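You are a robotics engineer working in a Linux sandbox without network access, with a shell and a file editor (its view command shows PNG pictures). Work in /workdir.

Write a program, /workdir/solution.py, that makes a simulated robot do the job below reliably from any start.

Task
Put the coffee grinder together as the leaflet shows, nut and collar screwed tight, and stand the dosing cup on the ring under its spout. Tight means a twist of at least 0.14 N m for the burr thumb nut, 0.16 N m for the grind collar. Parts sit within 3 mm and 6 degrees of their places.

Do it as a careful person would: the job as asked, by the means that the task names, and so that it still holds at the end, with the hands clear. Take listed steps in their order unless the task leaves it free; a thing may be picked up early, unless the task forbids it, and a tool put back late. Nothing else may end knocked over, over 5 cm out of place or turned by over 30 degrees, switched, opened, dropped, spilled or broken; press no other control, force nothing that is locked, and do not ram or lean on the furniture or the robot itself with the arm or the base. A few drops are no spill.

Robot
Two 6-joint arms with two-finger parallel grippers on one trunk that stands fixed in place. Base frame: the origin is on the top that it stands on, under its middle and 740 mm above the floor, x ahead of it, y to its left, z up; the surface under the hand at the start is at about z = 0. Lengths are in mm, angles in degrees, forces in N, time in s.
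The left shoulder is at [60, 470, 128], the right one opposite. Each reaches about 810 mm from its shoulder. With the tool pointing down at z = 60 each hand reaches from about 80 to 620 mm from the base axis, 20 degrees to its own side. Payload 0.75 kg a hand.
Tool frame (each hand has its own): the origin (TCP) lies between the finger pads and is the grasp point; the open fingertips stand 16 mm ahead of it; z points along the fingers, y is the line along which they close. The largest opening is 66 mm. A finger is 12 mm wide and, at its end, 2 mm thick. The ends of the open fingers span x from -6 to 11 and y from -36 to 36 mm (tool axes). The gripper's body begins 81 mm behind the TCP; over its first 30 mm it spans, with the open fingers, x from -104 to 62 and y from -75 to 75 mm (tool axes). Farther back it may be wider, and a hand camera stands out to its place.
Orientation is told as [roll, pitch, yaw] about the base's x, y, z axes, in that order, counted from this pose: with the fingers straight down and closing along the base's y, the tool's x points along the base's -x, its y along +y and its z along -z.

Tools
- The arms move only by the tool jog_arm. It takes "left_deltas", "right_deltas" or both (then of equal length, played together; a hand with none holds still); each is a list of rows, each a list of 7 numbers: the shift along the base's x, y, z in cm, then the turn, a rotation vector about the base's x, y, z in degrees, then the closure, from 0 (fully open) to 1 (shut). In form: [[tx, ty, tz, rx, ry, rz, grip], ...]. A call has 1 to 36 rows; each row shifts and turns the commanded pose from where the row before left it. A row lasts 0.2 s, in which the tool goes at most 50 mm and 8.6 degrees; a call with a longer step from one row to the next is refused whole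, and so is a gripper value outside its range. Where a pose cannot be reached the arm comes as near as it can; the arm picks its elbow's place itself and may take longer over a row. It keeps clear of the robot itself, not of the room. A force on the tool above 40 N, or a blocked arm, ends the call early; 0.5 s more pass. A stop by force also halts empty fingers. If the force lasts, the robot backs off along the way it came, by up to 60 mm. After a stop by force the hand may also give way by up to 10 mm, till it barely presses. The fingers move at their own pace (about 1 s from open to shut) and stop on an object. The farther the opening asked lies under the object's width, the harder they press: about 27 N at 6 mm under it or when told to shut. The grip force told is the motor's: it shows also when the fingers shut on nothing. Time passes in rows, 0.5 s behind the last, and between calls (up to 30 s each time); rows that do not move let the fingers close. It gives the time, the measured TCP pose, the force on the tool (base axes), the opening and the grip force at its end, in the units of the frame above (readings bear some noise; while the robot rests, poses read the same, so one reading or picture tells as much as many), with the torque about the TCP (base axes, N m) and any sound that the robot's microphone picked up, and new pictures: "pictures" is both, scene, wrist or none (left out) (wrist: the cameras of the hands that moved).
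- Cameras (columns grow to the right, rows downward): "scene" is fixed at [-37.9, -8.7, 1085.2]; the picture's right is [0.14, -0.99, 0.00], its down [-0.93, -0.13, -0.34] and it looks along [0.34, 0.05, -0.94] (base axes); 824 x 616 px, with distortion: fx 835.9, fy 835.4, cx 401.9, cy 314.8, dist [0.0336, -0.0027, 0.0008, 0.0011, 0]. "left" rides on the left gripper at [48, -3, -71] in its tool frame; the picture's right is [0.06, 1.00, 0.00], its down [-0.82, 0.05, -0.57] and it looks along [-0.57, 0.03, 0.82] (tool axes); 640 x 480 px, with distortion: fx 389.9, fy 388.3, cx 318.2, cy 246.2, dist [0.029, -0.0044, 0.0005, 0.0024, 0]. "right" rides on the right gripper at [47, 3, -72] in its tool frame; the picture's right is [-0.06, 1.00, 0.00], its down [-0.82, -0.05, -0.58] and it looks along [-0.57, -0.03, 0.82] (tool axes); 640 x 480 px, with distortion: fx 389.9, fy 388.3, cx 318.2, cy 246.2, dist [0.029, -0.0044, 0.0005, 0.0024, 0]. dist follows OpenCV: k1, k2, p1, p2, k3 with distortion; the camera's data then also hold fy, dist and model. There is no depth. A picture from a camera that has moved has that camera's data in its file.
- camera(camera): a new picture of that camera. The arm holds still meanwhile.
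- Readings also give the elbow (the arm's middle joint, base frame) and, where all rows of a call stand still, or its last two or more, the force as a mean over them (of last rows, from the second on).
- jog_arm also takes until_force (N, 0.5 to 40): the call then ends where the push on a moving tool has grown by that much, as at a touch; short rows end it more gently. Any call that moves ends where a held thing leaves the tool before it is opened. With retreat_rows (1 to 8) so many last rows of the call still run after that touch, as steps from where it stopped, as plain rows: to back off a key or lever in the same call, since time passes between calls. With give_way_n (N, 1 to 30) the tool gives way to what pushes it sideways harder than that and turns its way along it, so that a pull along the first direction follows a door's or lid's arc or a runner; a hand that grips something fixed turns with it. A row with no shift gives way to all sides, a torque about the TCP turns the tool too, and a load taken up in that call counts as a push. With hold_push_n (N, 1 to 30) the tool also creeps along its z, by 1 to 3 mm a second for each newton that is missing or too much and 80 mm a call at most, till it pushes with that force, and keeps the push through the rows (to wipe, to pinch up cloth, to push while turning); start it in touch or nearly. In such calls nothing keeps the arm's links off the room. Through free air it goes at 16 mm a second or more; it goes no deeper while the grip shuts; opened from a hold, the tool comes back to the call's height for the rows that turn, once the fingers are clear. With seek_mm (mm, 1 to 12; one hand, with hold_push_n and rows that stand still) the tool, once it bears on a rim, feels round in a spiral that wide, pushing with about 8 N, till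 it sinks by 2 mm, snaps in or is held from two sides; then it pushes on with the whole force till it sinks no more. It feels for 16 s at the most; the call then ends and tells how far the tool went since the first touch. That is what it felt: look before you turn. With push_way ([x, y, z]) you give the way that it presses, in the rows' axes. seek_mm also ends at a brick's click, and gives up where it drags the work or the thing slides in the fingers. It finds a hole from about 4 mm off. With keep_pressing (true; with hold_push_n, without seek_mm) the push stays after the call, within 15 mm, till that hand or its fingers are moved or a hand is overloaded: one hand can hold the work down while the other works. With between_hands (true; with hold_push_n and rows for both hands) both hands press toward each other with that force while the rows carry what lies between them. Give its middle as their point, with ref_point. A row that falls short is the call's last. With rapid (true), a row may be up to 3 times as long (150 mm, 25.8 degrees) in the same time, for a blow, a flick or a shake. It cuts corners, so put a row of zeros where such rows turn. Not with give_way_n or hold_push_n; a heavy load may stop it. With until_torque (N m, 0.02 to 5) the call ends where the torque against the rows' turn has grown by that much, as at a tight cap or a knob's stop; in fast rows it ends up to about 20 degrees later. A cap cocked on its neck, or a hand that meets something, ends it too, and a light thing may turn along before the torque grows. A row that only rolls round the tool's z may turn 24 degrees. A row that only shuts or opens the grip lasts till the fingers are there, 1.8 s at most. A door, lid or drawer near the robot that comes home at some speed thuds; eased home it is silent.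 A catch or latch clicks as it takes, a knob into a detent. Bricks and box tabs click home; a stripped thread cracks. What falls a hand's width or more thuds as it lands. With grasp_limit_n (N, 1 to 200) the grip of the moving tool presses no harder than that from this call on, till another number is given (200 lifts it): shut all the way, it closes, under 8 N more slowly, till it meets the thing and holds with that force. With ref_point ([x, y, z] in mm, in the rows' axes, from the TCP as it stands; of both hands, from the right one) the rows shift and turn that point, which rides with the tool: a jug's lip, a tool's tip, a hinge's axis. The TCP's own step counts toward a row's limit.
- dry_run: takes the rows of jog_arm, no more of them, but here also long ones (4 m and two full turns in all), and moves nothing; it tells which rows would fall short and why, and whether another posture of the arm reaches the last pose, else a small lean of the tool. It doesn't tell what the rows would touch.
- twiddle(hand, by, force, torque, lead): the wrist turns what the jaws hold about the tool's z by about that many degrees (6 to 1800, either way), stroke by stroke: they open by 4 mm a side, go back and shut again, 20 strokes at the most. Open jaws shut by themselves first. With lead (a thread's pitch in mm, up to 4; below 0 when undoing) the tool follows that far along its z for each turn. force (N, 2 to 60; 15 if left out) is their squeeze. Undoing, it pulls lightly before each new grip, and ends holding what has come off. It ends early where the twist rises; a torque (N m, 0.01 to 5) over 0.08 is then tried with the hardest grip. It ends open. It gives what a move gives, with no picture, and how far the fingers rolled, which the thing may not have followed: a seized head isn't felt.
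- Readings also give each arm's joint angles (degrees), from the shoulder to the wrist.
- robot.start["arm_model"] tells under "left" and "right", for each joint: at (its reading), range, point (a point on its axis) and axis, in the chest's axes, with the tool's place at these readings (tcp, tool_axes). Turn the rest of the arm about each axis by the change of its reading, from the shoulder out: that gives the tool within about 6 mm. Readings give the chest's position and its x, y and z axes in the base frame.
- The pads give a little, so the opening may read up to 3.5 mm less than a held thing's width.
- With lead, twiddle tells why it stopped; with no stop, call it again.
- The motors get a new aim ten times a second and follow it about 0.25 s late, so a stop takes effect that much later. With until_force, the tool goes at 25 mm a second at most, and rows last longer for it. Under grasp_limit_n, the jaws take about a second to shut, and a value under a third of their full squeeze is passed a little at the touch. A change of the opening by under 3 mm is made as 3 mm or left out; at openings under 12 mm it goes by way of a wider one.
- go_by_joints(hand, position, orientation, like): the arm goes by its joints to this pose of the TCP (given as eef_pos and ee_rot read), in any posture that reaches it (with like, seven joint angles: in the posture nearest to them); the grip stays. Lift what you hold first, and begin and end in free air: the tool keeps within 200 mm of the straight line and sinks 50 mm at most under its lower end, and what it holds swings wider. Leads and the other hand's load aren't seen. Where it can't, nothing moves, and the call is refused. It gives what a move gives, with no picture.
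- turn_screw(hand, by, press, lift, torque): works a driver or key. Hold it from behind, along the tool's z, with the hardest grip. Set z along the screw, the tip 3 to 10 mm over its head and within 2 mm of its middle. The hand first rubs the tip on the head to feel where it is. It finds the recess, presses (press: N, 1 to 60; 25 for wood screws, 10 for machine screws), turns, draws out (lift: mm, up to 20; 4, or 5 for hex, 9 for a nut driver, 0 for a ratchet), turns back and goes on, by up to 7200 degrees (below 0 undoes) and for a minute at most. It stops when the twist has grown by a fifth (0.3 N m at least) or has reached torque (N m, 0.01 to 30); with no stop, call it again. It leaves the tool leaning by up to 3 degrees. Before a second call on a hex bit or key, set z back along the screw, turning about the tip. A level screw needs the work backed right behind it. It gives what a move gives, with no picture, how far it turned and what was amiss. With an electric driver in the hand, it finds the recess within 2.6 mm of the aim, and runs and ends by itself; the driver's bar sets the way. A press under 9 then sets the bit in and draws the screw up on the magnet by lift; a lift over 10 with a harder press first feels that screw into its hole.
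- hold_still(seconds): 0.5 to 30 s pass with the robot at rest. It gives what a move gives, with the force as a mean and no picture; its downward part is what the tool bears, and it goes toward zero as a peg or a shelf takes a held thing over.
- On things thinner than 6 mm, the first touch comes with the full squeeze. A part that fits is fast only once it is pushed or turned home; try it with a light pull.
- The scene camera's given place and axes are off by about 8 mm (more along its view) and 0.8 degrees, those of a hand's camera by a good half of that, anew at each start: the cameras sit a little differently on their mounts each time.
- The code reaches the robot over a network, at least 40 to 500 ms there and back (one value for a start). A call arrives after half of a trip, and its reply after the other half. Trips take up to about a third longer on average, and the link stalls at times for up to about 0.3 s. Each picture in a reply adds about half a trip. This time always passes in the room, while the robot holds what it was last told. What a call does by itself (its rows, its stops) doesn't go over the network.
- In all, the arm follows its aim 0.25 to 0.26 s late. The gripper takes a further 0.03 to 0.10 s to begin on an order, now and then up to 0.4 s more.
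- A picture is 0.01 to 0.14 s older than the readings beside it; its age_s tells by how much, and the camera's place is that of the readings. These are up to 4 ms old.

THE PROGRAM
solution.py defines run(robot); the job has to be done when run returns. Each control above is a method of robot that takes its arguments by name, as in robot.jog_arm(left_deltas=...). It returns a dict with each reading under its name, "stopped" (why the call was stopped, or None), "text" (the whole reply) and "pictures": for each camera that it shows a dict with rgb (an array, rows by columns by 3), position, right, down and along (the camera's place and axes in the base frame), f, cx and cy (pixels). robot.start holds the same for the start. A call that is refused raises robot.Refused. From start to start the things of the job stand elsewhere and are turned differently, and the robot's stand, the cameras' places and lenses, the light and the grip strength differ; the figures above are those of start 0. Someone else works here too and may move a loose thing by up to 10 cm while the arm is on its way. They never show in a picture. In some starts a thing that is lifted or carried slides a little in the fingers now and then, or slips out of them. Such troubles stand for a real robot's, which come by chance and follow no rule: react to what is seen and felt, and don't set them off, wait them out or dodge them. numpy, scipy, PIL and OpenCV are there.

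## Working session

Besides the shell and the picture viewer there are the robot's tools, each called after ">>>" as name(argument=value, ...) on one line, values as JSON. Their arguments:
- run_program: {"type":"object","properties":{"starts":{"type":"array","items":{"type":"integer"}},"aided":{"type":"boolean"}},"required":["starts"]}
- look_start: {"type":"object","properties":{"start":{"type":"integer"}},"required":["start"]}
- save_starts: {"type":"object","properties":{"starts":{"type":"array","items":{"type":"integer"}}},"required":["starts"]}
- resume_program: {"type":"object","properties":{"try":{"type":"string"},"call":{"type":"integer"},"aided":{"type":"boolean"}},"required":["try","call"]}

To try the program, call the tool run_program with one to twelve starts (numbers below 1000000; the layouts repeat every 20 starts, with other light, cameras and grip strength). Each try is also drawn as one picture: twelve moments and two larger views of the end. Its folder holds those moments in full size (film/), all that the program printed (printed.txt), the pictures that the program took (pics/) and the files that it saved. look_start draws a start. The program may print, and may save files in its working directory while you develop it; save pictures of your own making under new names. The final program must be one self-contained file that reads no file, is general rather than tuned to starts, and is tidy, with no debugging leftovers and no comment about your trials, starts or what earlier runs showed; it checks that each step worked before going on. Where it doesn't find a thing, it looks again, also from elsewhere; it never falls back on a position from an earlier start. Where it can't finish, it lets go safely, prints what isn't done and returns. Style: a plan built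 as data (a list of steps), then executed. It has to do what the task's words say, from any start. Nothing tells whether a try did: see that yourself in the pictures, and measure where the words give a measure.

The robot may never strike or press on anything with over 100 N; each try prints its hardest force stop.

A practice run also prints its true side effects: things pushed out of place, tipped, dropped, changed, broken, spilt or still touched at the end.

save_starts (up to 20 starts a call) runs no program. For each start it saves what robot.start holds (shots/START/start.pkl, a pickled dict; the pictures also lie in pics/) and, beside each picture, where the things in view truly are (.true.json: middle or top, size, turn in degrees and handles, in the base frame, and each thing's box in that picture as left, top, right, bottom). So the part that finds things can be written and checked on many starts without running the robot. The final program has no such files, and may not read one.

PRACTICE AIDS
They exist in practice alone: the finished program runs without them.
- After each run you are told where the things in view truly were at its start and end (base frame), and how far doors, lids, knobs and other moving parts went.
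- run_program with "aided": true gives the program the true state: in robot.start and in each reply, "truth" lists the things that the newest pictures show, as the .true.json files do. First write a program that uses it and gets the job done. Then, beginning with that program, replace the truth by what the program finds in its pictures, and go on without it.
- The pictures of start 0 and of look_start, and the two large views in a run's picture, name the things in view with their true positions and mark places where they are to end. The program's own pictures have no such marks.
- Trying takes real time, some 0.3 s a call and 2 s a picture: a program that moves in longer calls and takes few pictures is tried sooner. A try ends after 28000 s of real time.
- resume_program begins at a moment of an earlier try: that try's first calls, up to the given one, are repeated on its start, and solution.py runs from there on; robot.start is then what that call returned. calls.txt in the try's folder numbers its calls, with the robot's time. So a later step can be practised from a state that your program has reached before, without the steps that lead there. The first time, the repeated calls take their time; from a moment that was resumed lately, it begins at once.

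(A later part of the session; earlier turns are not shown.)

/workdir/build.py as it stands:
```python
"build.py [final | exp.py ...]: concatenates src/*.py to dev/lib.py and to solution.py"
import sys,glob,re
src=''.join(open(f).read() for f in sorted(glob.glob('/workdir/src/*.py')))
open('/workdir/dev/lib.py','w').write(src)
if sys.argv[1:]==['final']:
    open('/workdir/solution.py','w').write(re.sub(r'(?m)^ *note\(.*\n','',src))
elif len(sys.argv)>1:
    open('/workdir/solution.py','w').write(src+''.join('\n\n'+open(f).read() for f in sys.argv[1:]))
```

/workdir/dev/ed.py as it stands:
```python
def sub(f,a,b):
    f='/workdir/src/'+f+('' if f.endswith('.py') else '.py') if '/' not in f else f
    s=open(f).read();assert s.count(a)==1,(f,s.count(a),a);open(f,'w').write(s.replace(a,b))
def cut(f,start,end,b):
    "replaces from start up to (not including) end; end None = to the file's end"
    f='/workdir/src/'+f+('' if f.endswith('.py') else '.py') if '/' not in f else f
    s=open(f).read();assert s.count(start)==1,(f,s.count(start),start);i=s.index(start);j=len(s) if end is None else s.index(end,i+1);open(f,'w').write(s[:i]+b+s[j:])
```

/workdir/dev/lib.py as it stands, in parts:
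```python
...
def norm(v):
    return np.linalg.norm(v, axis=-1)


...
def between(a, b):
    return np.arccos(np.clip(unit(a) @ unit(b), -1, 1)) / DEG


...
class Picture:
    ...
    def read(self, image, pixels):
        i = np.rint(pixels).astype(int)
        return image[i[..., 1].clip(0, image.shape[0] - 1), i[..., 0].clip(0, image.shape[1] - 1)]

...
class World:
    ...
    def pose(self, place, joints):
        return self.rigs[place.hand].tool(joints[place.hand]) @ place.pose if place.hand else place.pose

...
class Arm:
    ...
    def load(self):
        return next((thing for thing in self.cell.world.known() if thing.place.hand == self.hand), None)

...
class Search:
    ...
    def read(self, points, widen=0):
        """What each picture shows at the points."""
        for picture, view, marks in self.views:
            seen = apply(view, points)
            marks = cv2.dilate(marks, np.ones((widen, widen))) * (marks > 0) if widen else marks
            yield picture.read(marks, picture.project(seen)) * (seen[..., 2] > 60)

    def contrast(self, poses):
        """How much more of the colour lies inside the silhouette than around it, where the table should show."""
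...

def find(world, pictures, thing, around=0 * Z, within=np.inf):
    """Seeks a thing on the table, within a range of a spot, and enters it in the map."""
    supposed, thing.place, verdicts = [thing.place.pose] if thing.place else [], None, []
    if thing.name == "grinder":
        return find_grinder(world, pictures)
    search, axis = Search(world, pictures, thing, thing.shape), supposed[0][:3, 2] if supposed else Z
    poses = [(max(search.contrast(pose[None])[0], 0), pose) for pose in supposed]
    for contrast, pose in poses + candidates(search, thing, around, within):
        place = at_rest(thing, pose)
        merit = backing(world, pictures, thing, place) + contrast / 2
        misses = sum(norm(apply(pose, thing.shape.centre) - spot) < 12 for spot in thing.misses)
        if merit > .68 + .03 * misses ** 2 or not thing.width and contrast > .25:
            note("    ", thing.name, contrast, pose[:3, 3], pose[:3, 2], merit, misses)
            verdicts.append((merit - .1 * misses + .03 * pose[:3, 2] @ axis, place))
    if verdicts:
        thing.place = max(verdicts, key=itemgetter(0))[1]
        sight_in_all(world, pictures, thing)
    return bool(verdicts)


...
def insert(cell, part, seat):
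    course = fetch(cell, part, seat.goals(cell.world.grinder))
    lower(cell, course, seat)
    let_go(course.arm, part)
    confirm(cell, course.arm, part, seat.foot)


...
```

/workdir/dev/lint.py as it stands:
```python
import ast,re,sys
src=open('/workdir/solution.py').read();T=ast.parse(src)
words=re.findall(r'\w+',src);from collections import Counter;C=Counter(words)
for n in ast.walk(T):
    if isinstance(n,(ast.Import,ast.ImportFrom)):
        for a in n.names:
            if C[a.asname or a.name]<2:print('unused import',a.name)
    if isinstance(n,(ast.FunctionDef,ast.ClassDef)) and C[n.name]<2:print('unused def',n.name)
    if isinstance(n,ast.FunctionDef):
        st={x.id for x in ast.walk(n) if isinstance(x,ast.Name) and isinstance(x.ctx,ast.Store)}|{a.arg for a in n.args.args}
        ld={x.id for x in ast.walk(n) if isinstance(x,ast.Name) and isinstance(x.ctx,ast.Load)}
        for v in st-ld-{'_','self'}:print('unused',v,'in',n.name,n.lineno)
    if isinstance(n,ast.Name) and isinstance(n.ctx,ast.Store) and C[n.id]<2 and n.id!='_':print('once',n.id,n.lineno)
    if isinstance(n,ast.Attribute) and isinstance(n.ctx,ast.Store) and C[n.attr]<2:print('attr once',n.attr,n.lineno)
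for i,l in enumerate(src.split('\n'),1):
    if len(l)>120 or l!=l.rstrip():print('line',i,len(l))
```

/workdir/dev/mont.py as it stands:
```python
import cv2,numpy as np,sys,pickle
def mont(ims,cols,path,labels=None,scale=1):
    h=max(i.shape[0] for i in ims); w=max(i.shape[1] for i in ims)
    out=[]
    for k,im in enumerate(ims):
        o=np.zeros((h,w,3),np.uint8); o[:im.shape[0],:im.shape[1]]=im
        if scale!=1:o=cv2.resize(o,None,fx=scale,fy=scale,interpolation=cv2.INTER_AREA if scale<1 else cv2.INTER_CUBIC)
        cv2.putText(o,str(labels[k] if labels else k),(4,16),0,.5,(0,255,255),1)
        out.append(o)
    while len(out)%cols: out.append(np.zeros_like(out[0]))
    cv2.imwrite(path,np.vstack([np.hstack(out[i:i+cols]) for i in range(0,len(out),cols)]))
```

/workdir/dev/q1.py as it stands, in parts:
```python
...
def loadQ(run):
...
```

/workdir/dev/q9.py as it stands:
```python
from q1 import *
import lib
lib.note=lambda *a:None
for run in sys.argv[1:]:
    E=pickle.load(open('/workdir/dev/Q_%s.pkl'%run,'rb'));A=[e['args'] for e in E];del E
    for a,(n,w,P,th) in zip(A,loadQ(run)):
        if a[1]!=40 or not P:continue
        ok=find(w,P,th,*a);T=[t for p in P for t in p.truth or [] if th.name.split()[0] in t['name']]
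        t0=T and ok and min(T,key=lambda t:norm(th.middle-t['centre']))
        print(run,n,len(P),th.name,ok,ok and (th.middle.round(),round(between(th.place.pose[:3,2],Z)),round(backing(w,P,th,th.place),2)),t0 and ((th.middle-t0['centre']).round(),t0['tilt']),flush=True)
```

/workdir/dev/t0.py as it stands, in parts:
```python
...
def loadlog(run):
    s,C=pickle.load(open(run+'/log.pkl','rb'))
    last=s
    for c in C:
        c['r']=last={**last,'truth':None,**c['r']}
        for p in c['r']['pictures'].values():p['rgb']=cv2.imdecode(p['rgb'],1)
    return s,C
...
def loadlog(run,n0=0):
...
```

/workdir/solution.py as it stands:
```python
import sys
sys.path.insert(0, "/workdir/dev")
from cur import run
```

```bash
cd /workdir; python3 - <<'E'
import sys;sys.path.insert(0,'dev')
from ed import *
sub('55_finding','max(search.contrast(pose[None])[0], 0)','max(search.contrast(pose[None])[0], .2)')
sub('55_finding','''    """Seeks a thing on the table, within a range of a spot, and enters it in the map."""''','''    """Seeks a thing on the table, at its supposed place and within a range of a spot, and enters it in the map."""''')
E
python3 build.py; python3 dev/q9.py 041_start153; cat > /tmp/q.py <<'E'
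import sys;sys.path.insert(0,'/workdir/dev')
from q1 import *
import lib,importlib.util,glob
old=type(sys)('old');sys.modules['old']=old
src=open('/workdir/src_s9/55_finding.py').read();ns=dict(vars(lib));exec(src[src.index('def find(world'):],ns);oldfind=ns['find']
for run in sys.argv[1:]:
    E=pickle.load(open('/workdir/dev/Q_%s.pkl'%run,'rb'));A=[e['args'] for e in E];del E
    for a,(n,w,P,th),(_,w2,P2,th2) in zip(A,loadQ(run),loadQ(run)):
        if len(a)<2 or a[1]!=40 or not P or not th.place:continue
        T=[t for p in P for t in p.truth or [] if th.name.split()[0] in t['name']];out=[]
        for f,w_,t_ in((oldfind,w2,th2),(find,w,th)):
            ok=f(w_,P,t_,*a);t0=T and ok and min(T,key=lambda t:norm(t_.middle-t['centre']))
            out.append(ok and (round(norm(t_.middle-t0['centre'])) if t0 else '?',round(between(t_.place.pose[:3,2],Z)),t0 and t0['tilt']))
        print(run[-2:],n,th.name,out,'' if out[0]==out[1] else 'DIFF',flush=True)
E
OMP_NUM_THREADS=1 timeout 500 python3 /tmp/q.py 035_start81 035_start82 035_start83 > /tmp/o1 2>&1 & OMP_NUM_THREADS=1 timeout 500 python3 /tmp/q.py 035_start84 035_start87 035_start91 > /tmp/o2 2>&1; wait; cat /tmp/o1 /tmp/o2 | tail -70
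```

```text
041_start153 188 3 lid True (array([264., 259.,  14.]), 0, np.float64(0.69)) []
041_start153 300 6 ring burr True (array([176.,  80.,  15.]), 0, np.float64(0.8)) []
041_start153 489 6 hopper True (array([297., 159.,  34.]), 0, np.float64(0.67)) []
041_start153 662 3 cup True (array([464., 331.,  29.]), 0, np.float64(0.64)) []
041_start153 668 3 cup True (array([464., 331.,  29.]), 0, np.float64(0.64)) []
81 300 spring 2 [(2, 90, 90), (2, 90, 90)] 
81 413 spring 3 [(5, 90, 90), (5, 90, 90)] 
81 419 spring 3 [(4, 90, 90), (4, 90, 90)] 
81 425 spring 3 [(6, 90, 90), (6, 90, 90)] 
81 1050 cone burr [(4, 98, 98), (4, 98, 98)] 
81 1064 cone burr [(5, 98, 98), (5, 98, 98)] 
81 1078 cone burr [(4, 98, 98), (4, 98, 98)] 
81 1162 cone burr [(220, 97, 98), (220, 97, 98)] 
81 1183 cone burr [False, False] 
81 1267 cone burr [(193, 97, 98), (193, 97, 98)] 
81 1281 cone burr [False, False] 
81 1295 cone burr [(226, 97, 98), (226, 97, 98)] 
81 1316 cone burr [(243, 97, 98), (243, 97, 98)] 
81 1344 cone burr [(227, 97, 98), (227, 97, 98)] 
81 1358 cone burr [False, False] 
82 107 spring 1 [(6, 90, 90), (6, 90, 90)] 
82 113 spring 1 [(6, 90, 90), (6, 90, 90)] 
82 205 spring 1 [(7, 90, 90), (7, 90, 90)] 
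82 249 spring 1 [False, False] 
82 383 spring 1 [False, False] 
82 398 spring 1 [False, False] 
82 413 spring 1 [False, False] 
82 472 spring 1 [False, False] 
82 478 spring 1 [False, False] 
82 541 spring 1 [False, False] 
82 556 spring 1 [False, False] 
82 604 spring 1 [False, False] 
82 806 spring 2 [(9, 90, 90), (9, 90, 90)] 
82 874 spring 3 [(9, 90, 90), (9, 90, 90)] 
82 880 spring 3 [(9, 90, 90), (9, 90, 90)] 
82 954 cone burr [(10, 98, 98), (10, 98, 98)] 
82 960 cone burr [(10, 98, 98), (10, 98, 98)] 
82 1004 cone burr [False, False] 
82 1017 cone burr [(179, 97, 98), (179, 97, 98)] 
83 106 spring 1 [(5, 90, 90), (5, 90, 90)] 
83 213 spring 2 [(6, 90, 90), (6, 90, 90)] 
83 315 spring 3 [(4, 0, 180), (4, 0, 180)] 
83 445 cone burr [(5, 98, 98), (5, 98, 98)] 
83 482 cone burr [(5, 98, 98), (5, 98, 98)] 
83 576 thumb nut [(6, 90, 90), (6, 90, 90)] 
83 643 thumb nut [(4, 180, 180), (4, 180, 180)] 
83 671 thumb nut [(4, 180, 180), (4, 180, 180)] 
83 699 thumb nut [(4, 180, 180), (4, 180, 180)] 
83 727 thumb nut [(4, 180, 180), (4, 180, 180)] 
84 108 spring 1 [(4, 90, 90), (4, 90, 90)] 
84 186 spring 2 [(5, 90, 90), (5, 90, 90)] 
84 265 spring 3 [(7, 90, 90), (7, 90, 90)] 
84 349 cone burr [(6, 0, 0), (6, 0, 0)] 
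84 420 thumb nut [(7, 90, 88), (7, 90, 88)] 
84 432 thumb nut [(7, 90, 88), (7, 90, 88)] 
84 444 thumb nut [(7, 90, 88), (7, 90, 88)] 
84 528 thumb nut [(7, 90, 88), (7, 90, 88)] 
84 768 thumb nut [False, False] 
87 112 spring 1 [(5, 90, 90), (5, 90, 90)] 
87 196 spring 2 [(4, 90, 90), (4, 90, 90)] 
87 267 spring 3 [(7, 90, 90), (7, 90, 90)] 
87 344 cone burr [(5, 97, 98), (5, 97, 98)] 
87 350 cone burr [(4, 97, 98), (4, 97, 98)] 
87 395 cone burr [(5, 97, 97), (5, 97, 97)] 
87 487 thumb nut [(4, 0, 0), (4, 0, 0)] 
87 803 ring burr [(4, 0, 0), (4, 0, 0)] 
87 899 collar [(5, 0, 0), (5, 0, 0)] 
87 1202 hopper [(4, 90, 90), (4, 90, 90)] 
87 1276 lid [(4, 0, 0), (4, 0, 0)] 
87 1357 cup [(5, 90, 90), (5, 90, 90)] 
91 114 spring 1 [(6, 90, 90), (6, 90, 90)] 
91 225 spring 2 [(6, 90, 90), (6, 90, 90)] 
91 278 spring 2 [(6, 90, 90), (6, 90, 90)] 
91 357 spring 3 [(4, 90, 90), (4, 90, 90)] 
91 437 cone burr [(7, 97, 98), (7, 97, 98)] 
```

```bash
cd /workdir; python3 - <<'E'
import sys;sys.path.insert(0,'/workdir/dev')
import t0,os
s,C=t0.loadlog('041_start149')
print([os.path.basename(dict.get(p,'file')) for c in C[1693:1699] for p in c['r']['pictures'].values()])
E
grep -B6 "DISTURBED cup" runs/041_start149/log.txt | cut -c1-150
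```

```text
['1770_left.png', '1772_left.png', '1774_left.png']
== stand the cup on the ring under the spout t 2984.8
  grasp cup 8.53 ('left', 28, array([ 0.24,  0.41, -0.88]))
     follow left cup [(np.float64(0.65), 3.3, 120), (np.float64(0.65), 3.2, 120)]
       same [ 0.04  0.01 -0.04 -0.03 -0.05 -0.  ]
     follow left cup [(np.float64(0.73), 1.3, 120), (np.float64(0.73), 1.4, 119)]
       same [-0.08 -0.04 -0.03 -0.02  0.07  0.  ]
DISTURBED cup 190 call 1698
--
== stand the cup on the ring under the spout t 3080.0
  grasp cup 8.53 ('left', 28, array([ 0.24,  0.41, -0.88]))
     follow left cup [(np.float64(0.62), 3.2, 119), (np.float64(0.62), 3.1, 119)]
       same [ 0.09 -0.   -0.03 -0.01 -0.03 -0.  ]
     follow left cup [(np.float64(0.72), 1.1, 120), (np.float64(0.72), 1.1, 120)]
       same [-0.03 -0.01 -0.01 -0.    0.05  0.  ]
DISTURBED cup 190 call 1741
```

```bash
cd /workdir && ls && ls src dev && wc -l src/*.py
```

```text
build.py
dev
ev.sh
exp
exp_old
lf.sh
lg.sh
log.txt
mk.sh
pics
runs
shots
solution.py
src
src_s3
src_s4
src_s5
src_s6
src_s7
src_s8
src_s9
start0
dev:
F_029_start0.pkl
F_029_start1.pkl
F_029_start2.pkl
F_029_start3.pkl
F_031_start1.pkl
F_031_start2.pkl
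F_031_start3.pkl
F_031_start4.pkl
F_032_start45.pkl
F_032_start50.pkl
F_032_start53.pkl
F_032_start54.pkl
F_032_start55.pkl
F_032_start57.pkl
Q_033_start47.pkl
Q_033_start48.pkl
Q_033_start49.pkl
Q_034_start66.pkl
Q_035_start81.pkl
Q_035_start82.pkl
Q_035_start83.pkl
Q_035_start84.pkl
Q_035_start87.pkl
Q_035_start91.pkl
Q_041_start153.pkl
S_039_start100.pkl
S_039_start101.pkl
S_039_start102.pkl
S_039_start103.pkl
S_039_start104.pkl
S_039_start105.pkl
S_039_start106.pkl
S_039_start110.pkl
S_039_start113.pkl
S_039_start114.pkl
S_039_start115.pkl
S_039_start117.pkl
W20.pkl
W21.pkl
W22.pkl
W23.pkl
W24.pkl
W25.pkl
W26.pkl
W27.pkl
W28.pkl
W29.pkl
W30.pkl
W31.pkl
W32.pkl
W33.pkl
W34.pkl
W35.pkl
W36.pkl
W37.pkl
W38.pkl
W39.pkl
__pycache__
b1.py
ba.py
ba2.py
base.py
bf.py
c1.py
c10.py
c2.py
c3.py
c4.py
c5.py
c6.py
c7.py
c8.py
c9.py
cs.pkl
cs.py
cs2.py
cs3.py
cur.py
cur29.py
cur31.py
cur32.py
cur33.py
cur34.py
cur35.py
cur39.py
cur41.py
cw.py
ed.py
f0.py
f1.py
f10.py
f11.py
f12.py
f13.py
f14.py
f15.py
f2.py
f3.py
f4.py
f5.py
f6.py
f7.py
f8.py
f9.py
fd.py
fd2.py
fd3.py
fd4.py
final_a.py
final_b.py
g0.py
g1.pkl
g1.py
g2.pkl
g2.py
g3.pkl
g3.py
hb.py
k0.py
k1.py
k2.py
k3.py
lay.py
lib.py
lint.py
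log.txt
m.py
mont.py
p0.py
pics
pl.py
pl2.py
pl3.py
q1.py
q2.py
q3.py
q4.py
q5.py
q6.py
q7.py
q9.py
rp.py
rq.py
rs.py
runs
s1.pkl
s1.py
s2.py
s3.py
sfm.py
sv.py
t0.py
t1.py
tq.py
tr.py
v.py
vis.py

src:
10_geometry.py
20_shapes.py
30_vision.py
40_world.py
50_motion.py
55_finding.py
60_planning.py
70_skills.py
80_plan.py
   174 src/10_geometry.py
   230 src/20_shapes.py
   275 src/30_vision.py
   223 src/40_world.py
   357 src/50_motion.py
   212 src/55_finding.py
   217 src/60_planning.py
   517 src/70_skills.py
    87 src/80_plan.py
  2292 total
```

```bash
cd /workdir && python3 build.py final && python3 dev/lint.py; awk 'length>120' solution.py | wc -l; grep -c 'note(' solution.py; python3 -c "import solution; print('ok')"; wc solution.py; sed -n 1,420p solution.py
```

```text
unused eye in edges 250
unused eye in edges 375
0
0
ok
  2259  12351 101505 solution.py
"""Assembles the coffee grinder with two arms and their wrist cameras.

Edge models of the things are fitted to the pictures. One least-squares map holds the places
of the things and the errors of the arms and cameras. PLAN, at the end, lists the steps.
Lengths are in mm, joint angles in radians, other angles in degrees.
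"""
from contextlib import suppress
from copy import copy
from dataclasses import dataclass, field
from functools import cached_property, partial
from itertools import product
from operator import itemgetter

import cv2
import numpy as np
from scipy.linalg import block_diag
from scipy.spatial.transform import Rotation

DEG = np.pi / 180
X, Y, Z = np.eye(3)


class Trouble(Exception):
    """A step, or one try at it, did not work."""


MISHAPS = Trouble, ValueError, cv2.error


# ---------------------------------------------------------------- rigid motions

def norm(v):
    return np.linalg.norm(v, axis=-1)


def unit(v):
    return v / np.maximum(norm(v), 1e-9)[..., None]


def frame(rotation, position):
    T = np.eye(4)
    T[:3, :3], T[:3, 3] = rotation, position
    return T


def shift(position):
    return frame(np.eye(3), position)


def exp(twist):
    return frame(cv2.Rodrigues(np.float64(twist[3:]))[0], twist[:3])


def log(T):
    return np.concatenate([T[:3, 3], Rotation.from_matrix(T[:3, :3]).as_rotvec()])


def turn(axis, degrees):
    return exp(np.r_[0, 0, 0, axis * degrees * DEG])


def inv(T):
    return frame(T[:3, :3].T, -T[:3, :3].T @ T[:3, 3])


def apply(T, points):
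    return np.asarray(points, float) @ T[:3, :3].T + T[:3, 3]


def adjoint(T):
    R, (x, y, z) = T[:3, :3], T[:3, 3]
    A = np.zeros((6, 6))
    A[:3, :3] = A[3:, 3:] = R
    A[:3, 3:] = np.array([[0, -z, y], [z, 0, -x], [-y, x, 0]]) @ R
    return A


def spread(across, along, lean, spin):
    """Standard deviations of a pose, across and along its z axis."""
    return np.array([across, across, along, lean * DEG, lean * DEG, spin * DEG])


def bearing(v):
    return np.arctan2(v[1], v[0]) / DEG


def between(a, b):
    return np.arccos(np.clip(unit(a) @ unit(b), -1, 1)) / DEG


def upright(pose):
    return pose[2, 2] > .99


def tool_pose(position, yaw, tilt):
    """Fingers down, then tipped about their closing line to point towards the yaw."""
    return shift(position) @ turn(Z, yaw) @ turn(Y, 180 - tilt)


# ---------------------------------------------------------------- kinematics

SIDE = {"left": 1, "right": -1}
UPPER_ARM, FOREARM, HAND = np.array([59.5, 0, 300]), 300, 199.8
JOINT_AXES = (2, 1, 1, 2, 1, 2)
JOINT_STEPS = (0 * Z, 0 * Z, UPPER_ARM, FOREARM * Z, 0 * Z, HAND * Z)
JOINT_RANGE = np.array([[-150, -85, 30, -130, 15, -165], [150, 66, 160, 130, 122, 165]]) * DEG


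def chain(q):
    """The frames of the joints, from the shoulder, for one or many postures."""
    q = np.asarray(q)
    frames, T = [], np.eye(4)
    for joint, (axis, step) in enumerate(zip(JOINT_AXES[:q.shape[-1]], JOINT_STEPS)):
        M = np.tile(shift(step), q.shape[:-1] + (1, 1))
        i, j = (axis + 1) % 3, (axis + 2) % 3
        M[..., i, i] = M[..., j, j] = np.cos(q[..., joint])
        M[..., j, i] = np.sin(q[..., joint])
        M[..., i, j] = -M[..., j, i]
        T = T @ M
        frames.append(T)
    return frames


def posture(T):
    """The elbow-up joint angles for one or many tool poses seen from the shoulder; NaN if out of reach."""
    x, y, z = np.moveaxis(T[..., :3, 3] - HAND * T[..., :3, 2], -1, 0)
    upper, crook = norm(UPPER_ARM), np.arctan2(UPPER_ARM[0], UPPER_ARM[2])
    cosine = (x * x + y * y + z * z - upper ** 2 - FOREARM ** 2) / (2 * upper * FOREARM)
    bend = np.arccos(np.where(abs(cosine) <= 1, cosine, np.nan))
    lift = np.arctan2(np.hypot(x, y), z) - crook - np.arctan2(FOREARM * np.sin(bend), upper + FOREARM * cosine)
    arm = [np.arctan2(y, x), lift, bend + crook]
    M = chain(np.stack(arm, -1))[-1].swapaxes(-1, -2) @ T
    wrist = [np.arctan2(M[..., 1, 2], M[..., 0, 2]), np.arccos(np.clip(M[..., 2, 2], -1, 1)),
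             np.arctan2(M[..., 2, 1], -M[..., 2, 0])]
    return np.stack(arm + wrist, -1)


def comfort(q):
    """By how many degrees a posture keeps within the joints' ranges; NaN if it is out of reach."""
    return np.minimum(q - JOINT_RANGE[0], JOINT_RANGE[1] - q).min(-1) / DEG


class Rig:
    """Where an arm and its camera truly are: errors of its base, joint zeros and camera mount."""
    SIGMA = np.r_[spread(5, 4, .6, .6), np.array([.8, .8, 1.2, 3, 2.5, 2]) * DEG, spread(4, 8, 1, 1)]

    def __init__(self, hand):
        side = SIDE[hand]
        self.shoulder = np.array([60, 470 * side, 127.9])
        along, right = unit(np.array([-.574, .035 * side, .818])), np.array([.06 * side, .998, 0])
        down = unit(np.cross(along, right))
        self.design = frame(np.c_[np.cross(down, along), down, along], [47.5, -2.9 * side, -72])
        self.correct(np.zeros(18))

    def correct(self, errors):
        self.errors = errors
        self.base = shift(self.shoulder) @ exp(errors[:6])
        self.mount = self.design @ exp(errors[12:])

    def frames(self, q):
        return [self.base @ T for T in chain(q + self.errors[6:12])]

    def tool(self, q):
        return self.frames(q)[-1]

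    def joints(self, T):
        return posture(inv(self.base) @ T) - self.errors[6:12]

    def twists(self, q):
        """The tool pose and its world twists for the errors of the base and of each joint."""
        frames = np.array(self.frames(q))
        axes = frames[range(6), :3, JOINT_AXES]
        joints = np.hstack([np.cross(frames[:, :3, 3], axes), axes]).T
        return frames[-1], np.hstack([adjoint(shift(self.base[:3, 3])), joints])


# ---------------------------------------------------------------- shapes
# A shape tells its edges as seen from an eye (rows of a point and a direction), the signed
# distance of points from its surface, some points of its skin, the attitudes it can rest in,
# and how far its sizes may be off (flaw).

def circle(centre, radius, count):
    angle = (np.arange(count) + .5) * 2 * np.pi / count
    out = np.c_[np.cos(angle), np.sin(angle), 0 * angle]
    return np.hstack([centre + radius * out, np.cross(Z, out)])


def segment(a, b, count):
    a, b = np.asarray(a, float), np.asarray(b, float)
    share = (np.arange(count)[:, None] + .5) / count
    return np.hstack([a + (b - a) * share, np.tile(unit(b - a), (count, 1))])


def flanks(centre, low, high, eye, count):
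    """The two outlines of a cone given by its (radius, height) at both ends."""
    (r0, z0), (r1, z1), e = low, high, eye - centre
    cosine = (r0 + (r0 - r1) * (z0 - e[2]) / (z1 - z0)) / max(norm(e[:2]), 1e-6)
    if abs(cosine) >= 1:
        return []
    angles = np.arctan2(e[1], e[0]) + np.array([1, -1]) * np.arccos(cosine)
    ways = np.c_[np.cos(angles), np.sin(angles), 0 * angles]
    return [segment(centre + r0 * u + z0 * Z, centre + r1 * u + z1 * Z, count) for u in ways]


def capsule_distance(points, a, b, radius):
    a, b = np.asarray(a, float), np.asarray(b, float)
    share = np.clip((points - a) @ (b - a) / ((b - a) @ (b - a)), 0, 1)
    return norm(points - a - share[..., None] * (b - a)) - radius


class Box:
    """A box with rounded edges."""
    flaw = 1.5

    def __init__(self, centre, half, fillet):
        self.centre, self.core, self.fillet = np.array(centre, float), np.array(half) - fillet, fillet
        self.radius, self.widest = norm(np.array(half)), max(half)
        steps = np.array(list(product((-1, -.5, 0, .5, 1), repeat=3)))
        self.skin = self.centre + steps[(abs(steps) == 1).sum(1) >= 2] * half
        self.rests = [turn(Z, yaw) for yaw in range(0, 180, 15)]

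    def edges(self, eye):
        lines = []
        for axis, si, sj in product(range(3), (1, -1), (1, -1)):
            i, j = (axis + 1) % 3, (axis + 2) % 3
            middle = self.centre.copy()
            middle[[i, j]] += self.core[[i, j]] * (si, sj)
            e, half = (eye - middle)[[i, j]], self.core[axis] * np.eye(3)[axis]
            opening = np.arccos(min(self.fillet / norm(e), 1))
            for angle in np.arctan2(e[1], e[0]) + np.array([opening, -opening]):
                if np.cos(angle) * si > 0 and np.sin(angle) * sj > 0:
                    middle[[i, j]] += self.fillet * np.cos(angle), self.fillet * np.sin(angle)
                    lines.append(segment(middle - half, middle + half, 1 + int(self.core[axis] / 4)))
                    break
        return np.vstack(lines)

    def distance(self, points):
        over = abs(points - self.centre) - self.core
        return norm(np.maximum(over, 0)) + np.minimum(over.max(-1), 0) - self.fillet


class Leaflet(Box):
    """A leaning sheet that faces the robot; the box behind it takes in its props."""

    def __init__(self):
        super().__init__([90, 0, 148.5], [90, 210, 148.5], 1)
        self.skin = self.skin[self.skin[:, 0] == 0]
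        self.rests = [turn(Z, yaw) @ turn(Y, 26.8) for yaw in range(-50, 51, 10)]

    def edges(self, eye):
        corners = np.array([(0, -210, 0), (0, 210, 0), (0, 210, 297), (0, -210, 297)])
        return np.vstack([segment(a, b, 40) for a, b in zip(corners, np.roll(corners, 1, 0))])


class Turned:
    """A body of revolution: its (radius, height) outline, and which corners and sides show."""
    GRID, PAD = 5, 6
    flaw, ends = .12, [np.eye(4)]

    def __init__(self, outline, rims, sides, overturns=True):
        self.outline, self.rims, self.sides = np.array(outline, float), rims, sides
        self.widest, self.height = self.outline.max(0)
        self.centre, self.radius = Z * self.height / 2, np.hypot(self.widest, self.height / 2)
        hull = cv2.convexHull(np.float32(np.vstack([self.outline, [(0, 0), (0, self.height)]])))[:, 0]
        self.skin = np.vstack([circle(z * Z, r, 12)[:, :3] for r, z in hull if r > 0])
        self.rests = [np.eye(4)]
        for a, b in zip(hull, np.roll(hull, -1, 0)):
            along = unit(b - a)
            if max(a[0], b[0]) > 0 and min(a[1], b[1]) < self.height and norm(b - a) > 9 and along[0] < .9:
                self.rests += [turn(Z, yaw) @ turn(Y, bearing(along)) for yaw in range(0, 360, 15)]
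        self.rests += [turn(Y, 180)] * overturns

    def edges(self, eye):
        corners = self.outline
        lines = [circle(corners[i, 1] * Z, corners[i, 0], int(24 + corners[i, 0])) for i in self.rims]
        for i in self.sides:
            count = 3 + int(abs(corners[i + 1, 1] - corners[i, 1]) / 3)
            lines += flanks(0 * Z, corners[i], corners[i + 1], eye, count)
        return np.vstack(lines)

    @cached_property
    def distances(self):
        size = np.int32((np.array([self.height, self.widest]) + 2 * self.PAD) * self.GRID)
        solid = np.zeros(size, np.uint8)
        cv2.fillPoly(solid, [np.int32((self.outline + (0, self.PAD)) * self.GRID * 8)], 1, shift=3)
        outside, inside = (cv2.distanceTransform(m, cv2.DIST_L2, 0) for m in (1 - solid, solid))
        return (outside - np.maximum(inside - 1, 0)) / self.GRID

    def distance(self, points):
        cell = np.stack([points[..., 2] + self.PAD, norm(points[..., :2])], -1) * self.GRID
        near = np.clip(cell, 0, np.array(self.distances.shape) - 1)
        i = np.rint(near).astype(int)
        beyond = norm(cell - near) / self.GRID
        value = self.distances[i[..., 0], i[..., 1]]
        return np.where(beyond > 0, np.maximum(np.hypot(value, beyond), value + .7 * beyond), value)


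class Coil(Turned):
    """A spring, alike at both ends. Only its outline gives edges, since its turns would pass for rims."""
    PITCH, flaw = 3.05, .35

    def __init__(self, radius, height):
        super().__init__([(0, 0), (radius, 0), (radius, height), (0, height)], [], [], overturns=False)
        self.rests, self.ends = self.rests[:13], [np.eye(4), shift(height * Z) @ turn(Y, 180)]

    def edges(self, eye):
        low, high = 1.5, self.height - .9
        lines = flanks(0 * Z, (self.widest, low), (self.widest, high), eye, 16)
        for z, way in ((low, -1), (high, 1)):
            rim = circle(z * Z, self.widest, 24)
            facing = ((eye - rim[:, :3]) * rim[:, :3] * (1, 1, 0)).sum(1) > 0
            lines.append(rim[facing != ((eye[2] - z) * way > 0)])
        return np.vstack(lines)

    def front(self, eye):
        """Points on the side that faces the eye, each with the phase of the winding there."""
        angles, heights = np.meshgrid(bearing(eye) * DEG + np.linspace(-.8, .8, 5), np.arange(3, self.height - 2, .5))
        points = np.stack([self.widest * np.cos(angles), self.widest * np.sin(angles), heights,
                           2 * np.pi * heights / self.PITCH - angles], -1)
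        return points.reshape(-1, 4)


class Grinder:
    """The grinder about the foot of its axis, with its spout towards -y, and the parts fitted so far."""
    SEAT, FLOOR, POCKET_FLOOR, SHAFT_TOP = 146.1, 126.9, 133.1, 169.3
    POCKETS = [apply(turn(Z, angle), 24 * X) for angle in (90, 210, 330)]
    RING = np.array([0, -93.3, 10.3])
    SPOUT = [(0, -50, 104), (0, -83, 99), (0, -91, 89)]
    plate = Box([0, -28.6, 5.5], [61.1, 106.3, 4.8], 2)
    body = Box([0, 9.8, 68], [57.7, 64.5, 59], 12.2)
    seat = Turned([(0, 120), (31.9, 120), (31.9, SEAT), (16.55, SEAT), (16.55, FLOOR), (3.85, FLOOR),
                   (3.85, SHAFT_TOP - .6), (3.2, SHAFT_TOP), (0, SHAFT_TOP)], rims=[2, 3, 4, 6], sides=[])
    centre, widest, flaw = np.array([0, -20., 70]), 60, .12

    def __init__(self):
        self.parts, self.skin = [], np.vstack([self.plate.skin, self.body.skin, self.seat.skin])
        self.radius, self.height = 150, self.SHAFT_TOP

    def add(self, shape, foot):
        self.parts.append((shape, foot))
        self.skin = np.vstack([self.skin, shape.skin + foot])
        self.radius, self.height = norm(self.skin - self.centre).max(), self.skin[:, 2].max()

    def edges(self, eye):
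        lines = [part.edges(eye) for part in (self.plate, self.body, self.seat)]
        lines += [shape.edges(eye - foot) + np.r_[foot, 0, 0, 0] for shape, foot in self.parts]
        lines += [circle(self.RING, radius, 40) for radius in (27.95, 30.85)]
        for pocket in self.POCKETS:
            lines += [circle(pocket + z * Z, 5.2, 20) for z in (self.SEAT, self.POCKET_FLOOR)]
        return np.vstack(lines + flanks(0 * Z, (3.85, 136), (3.85, 167), eye, 10))

    def distance(self, points):
        seat, depth = self.seat.distance(points), points[..., 2] - self.POCKET_FLOOR
        for pocket in self.POCKETS:
            seat = np.maximum(seat, np.minimum(5.2 - norm(points[..., :2] - pocket[:2]), depth))
        spout = [capsule_distance(points, a, b, 10.5) for a, b in zip(self.SPOUT, self.SPOUT[1:])]
        parts = [shape.distance(points - foot) for shape, foot in self.parts]
        return np.min([self.plate.distance(points), self.body.distance(points), seat] + spout + parts, axis=0)


class Fingers:
    """The fingers at one opening, in the tool frame."""
    TIP = 16.4
    centre, radius, widest, flaw = np.array([3., 0, 0]), 60, 60, .12

    def __init__(self, opening):
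        self.opening = opening

    def corners(self, side, depth):
        """The cross-section of a finger at this depth behind its tip."""
        x = (-1.5 - .366 * depth, 8.25 + .201 * depth)
        y = (self.opening / 2 - .08 + .102 * depth, self.opening / 2 + 2.02 + .438 * depth)
        return np.array([(x[i], side * y[j], self.TIP - depth) for i, j in ((0, 0), (1, 0), (1, 1), (0, 1))])

    def edges(self, eye):
        lines = []
        for side in (1, -1):
            at = self.corners
            lines += [segment(at(side, 2)[0], at(side, 55)[0], 24), segment(at(side, 1)[2], at(side, 26)[2], 16),
                      segment(at(side, 0)[0] + X, at(side, 0)[1] - X, 8)]
        return np.vstack(lines)

    def distance(self, points):
        return np.full(points.shape[:-1], np.inf)

    def hulls(self):
        return [np.vstack([self.corners(side, 0), self.corners(side, 60), self.corners(side, 75)[0],
                           (10, side * (self.opening / 2 + 60), -55)]) for side in (1, -1)]


SPRING = Coil(4.55, 25.8)
CONE = Turned([(4, 0), (12.6, 0), (12.6, 4.7), (8.85, 18.3), (8.85, 34), (4, 34)], rims=[0, 1, 4, 5], sides=[1, 2, 3])
NUT = Turned([(0, 9), (4.4, 9), (4.4, .5), (9.95, .5), (9.95, 13.4), (8.6, 15.1), (0, 15.1)],
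             rims=[2, 3, 4, 5], sides=[3])
RING = Turned([(12.6, .5), (16, .5), (16, 20.2), (28.7, 20.2), (28.7, 29.7), (15.8, 29.7)],
              rims=[0, 1, 3, 4, 5], sides=[1, 3])
COLLAR = Turned([(32.5, 0), (36.1, 0), (36.1, 35.5), (28.75, 35.5), (28.75, 51.6), (21.65, 51.6), (21.65, 33.5),
                 (32.5, 32.5)], rims=[1, 2, 3, 4, 5, 6], sides=[1, 3])
HOPPER = Turned([(15, .5), (20.8, .5), (20.8, 12.1), (28.75, 12.1), (28.75, 67.9), (25.7, 67.9), (25.7, 15)],
                rims=[1, 3, 4, 5], sides=[1, 3])
LID = Turned([(0, .5), (25.2, .5), (25.2, 7.3), (29, 7.3), (29, 10.2), (8.85, 10.2), (8.85, 25.8), (7, 28), (0, 28)],
             rims=[1, 3, 4, 5, 6, 7], sides=[1, 5])
CUP = Turned([(0, .3), (27, .3), (26.8, 57.7), (26, 57.7), (24, 2), (0, 2)], rims=[1, 2], sides=[1],
             overturns=False)


# ---------------------------------------------------------------- fitting edge models to pictures

class Picture:
    """A wrist picture with the joint angles of both arms at that time."""
    TONES = np.float32([[.33, .33, .33], [-.5, 1, -.5], [.45, 0, -.45]])
    BINS = 8

    def __init__(self, data, hand, joints):
        self.rgb, self.hand, self.joints = data["rgb"], hand, joints
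        self.focal = np.array([data["f"], data["fy"]])
        self.middle = np.array([data["cx"], data["cy"]])
        self.lens = np.array(data["dist"])
        self.free = np.ones(self.rgb.shape[:2], np.uint8)
```

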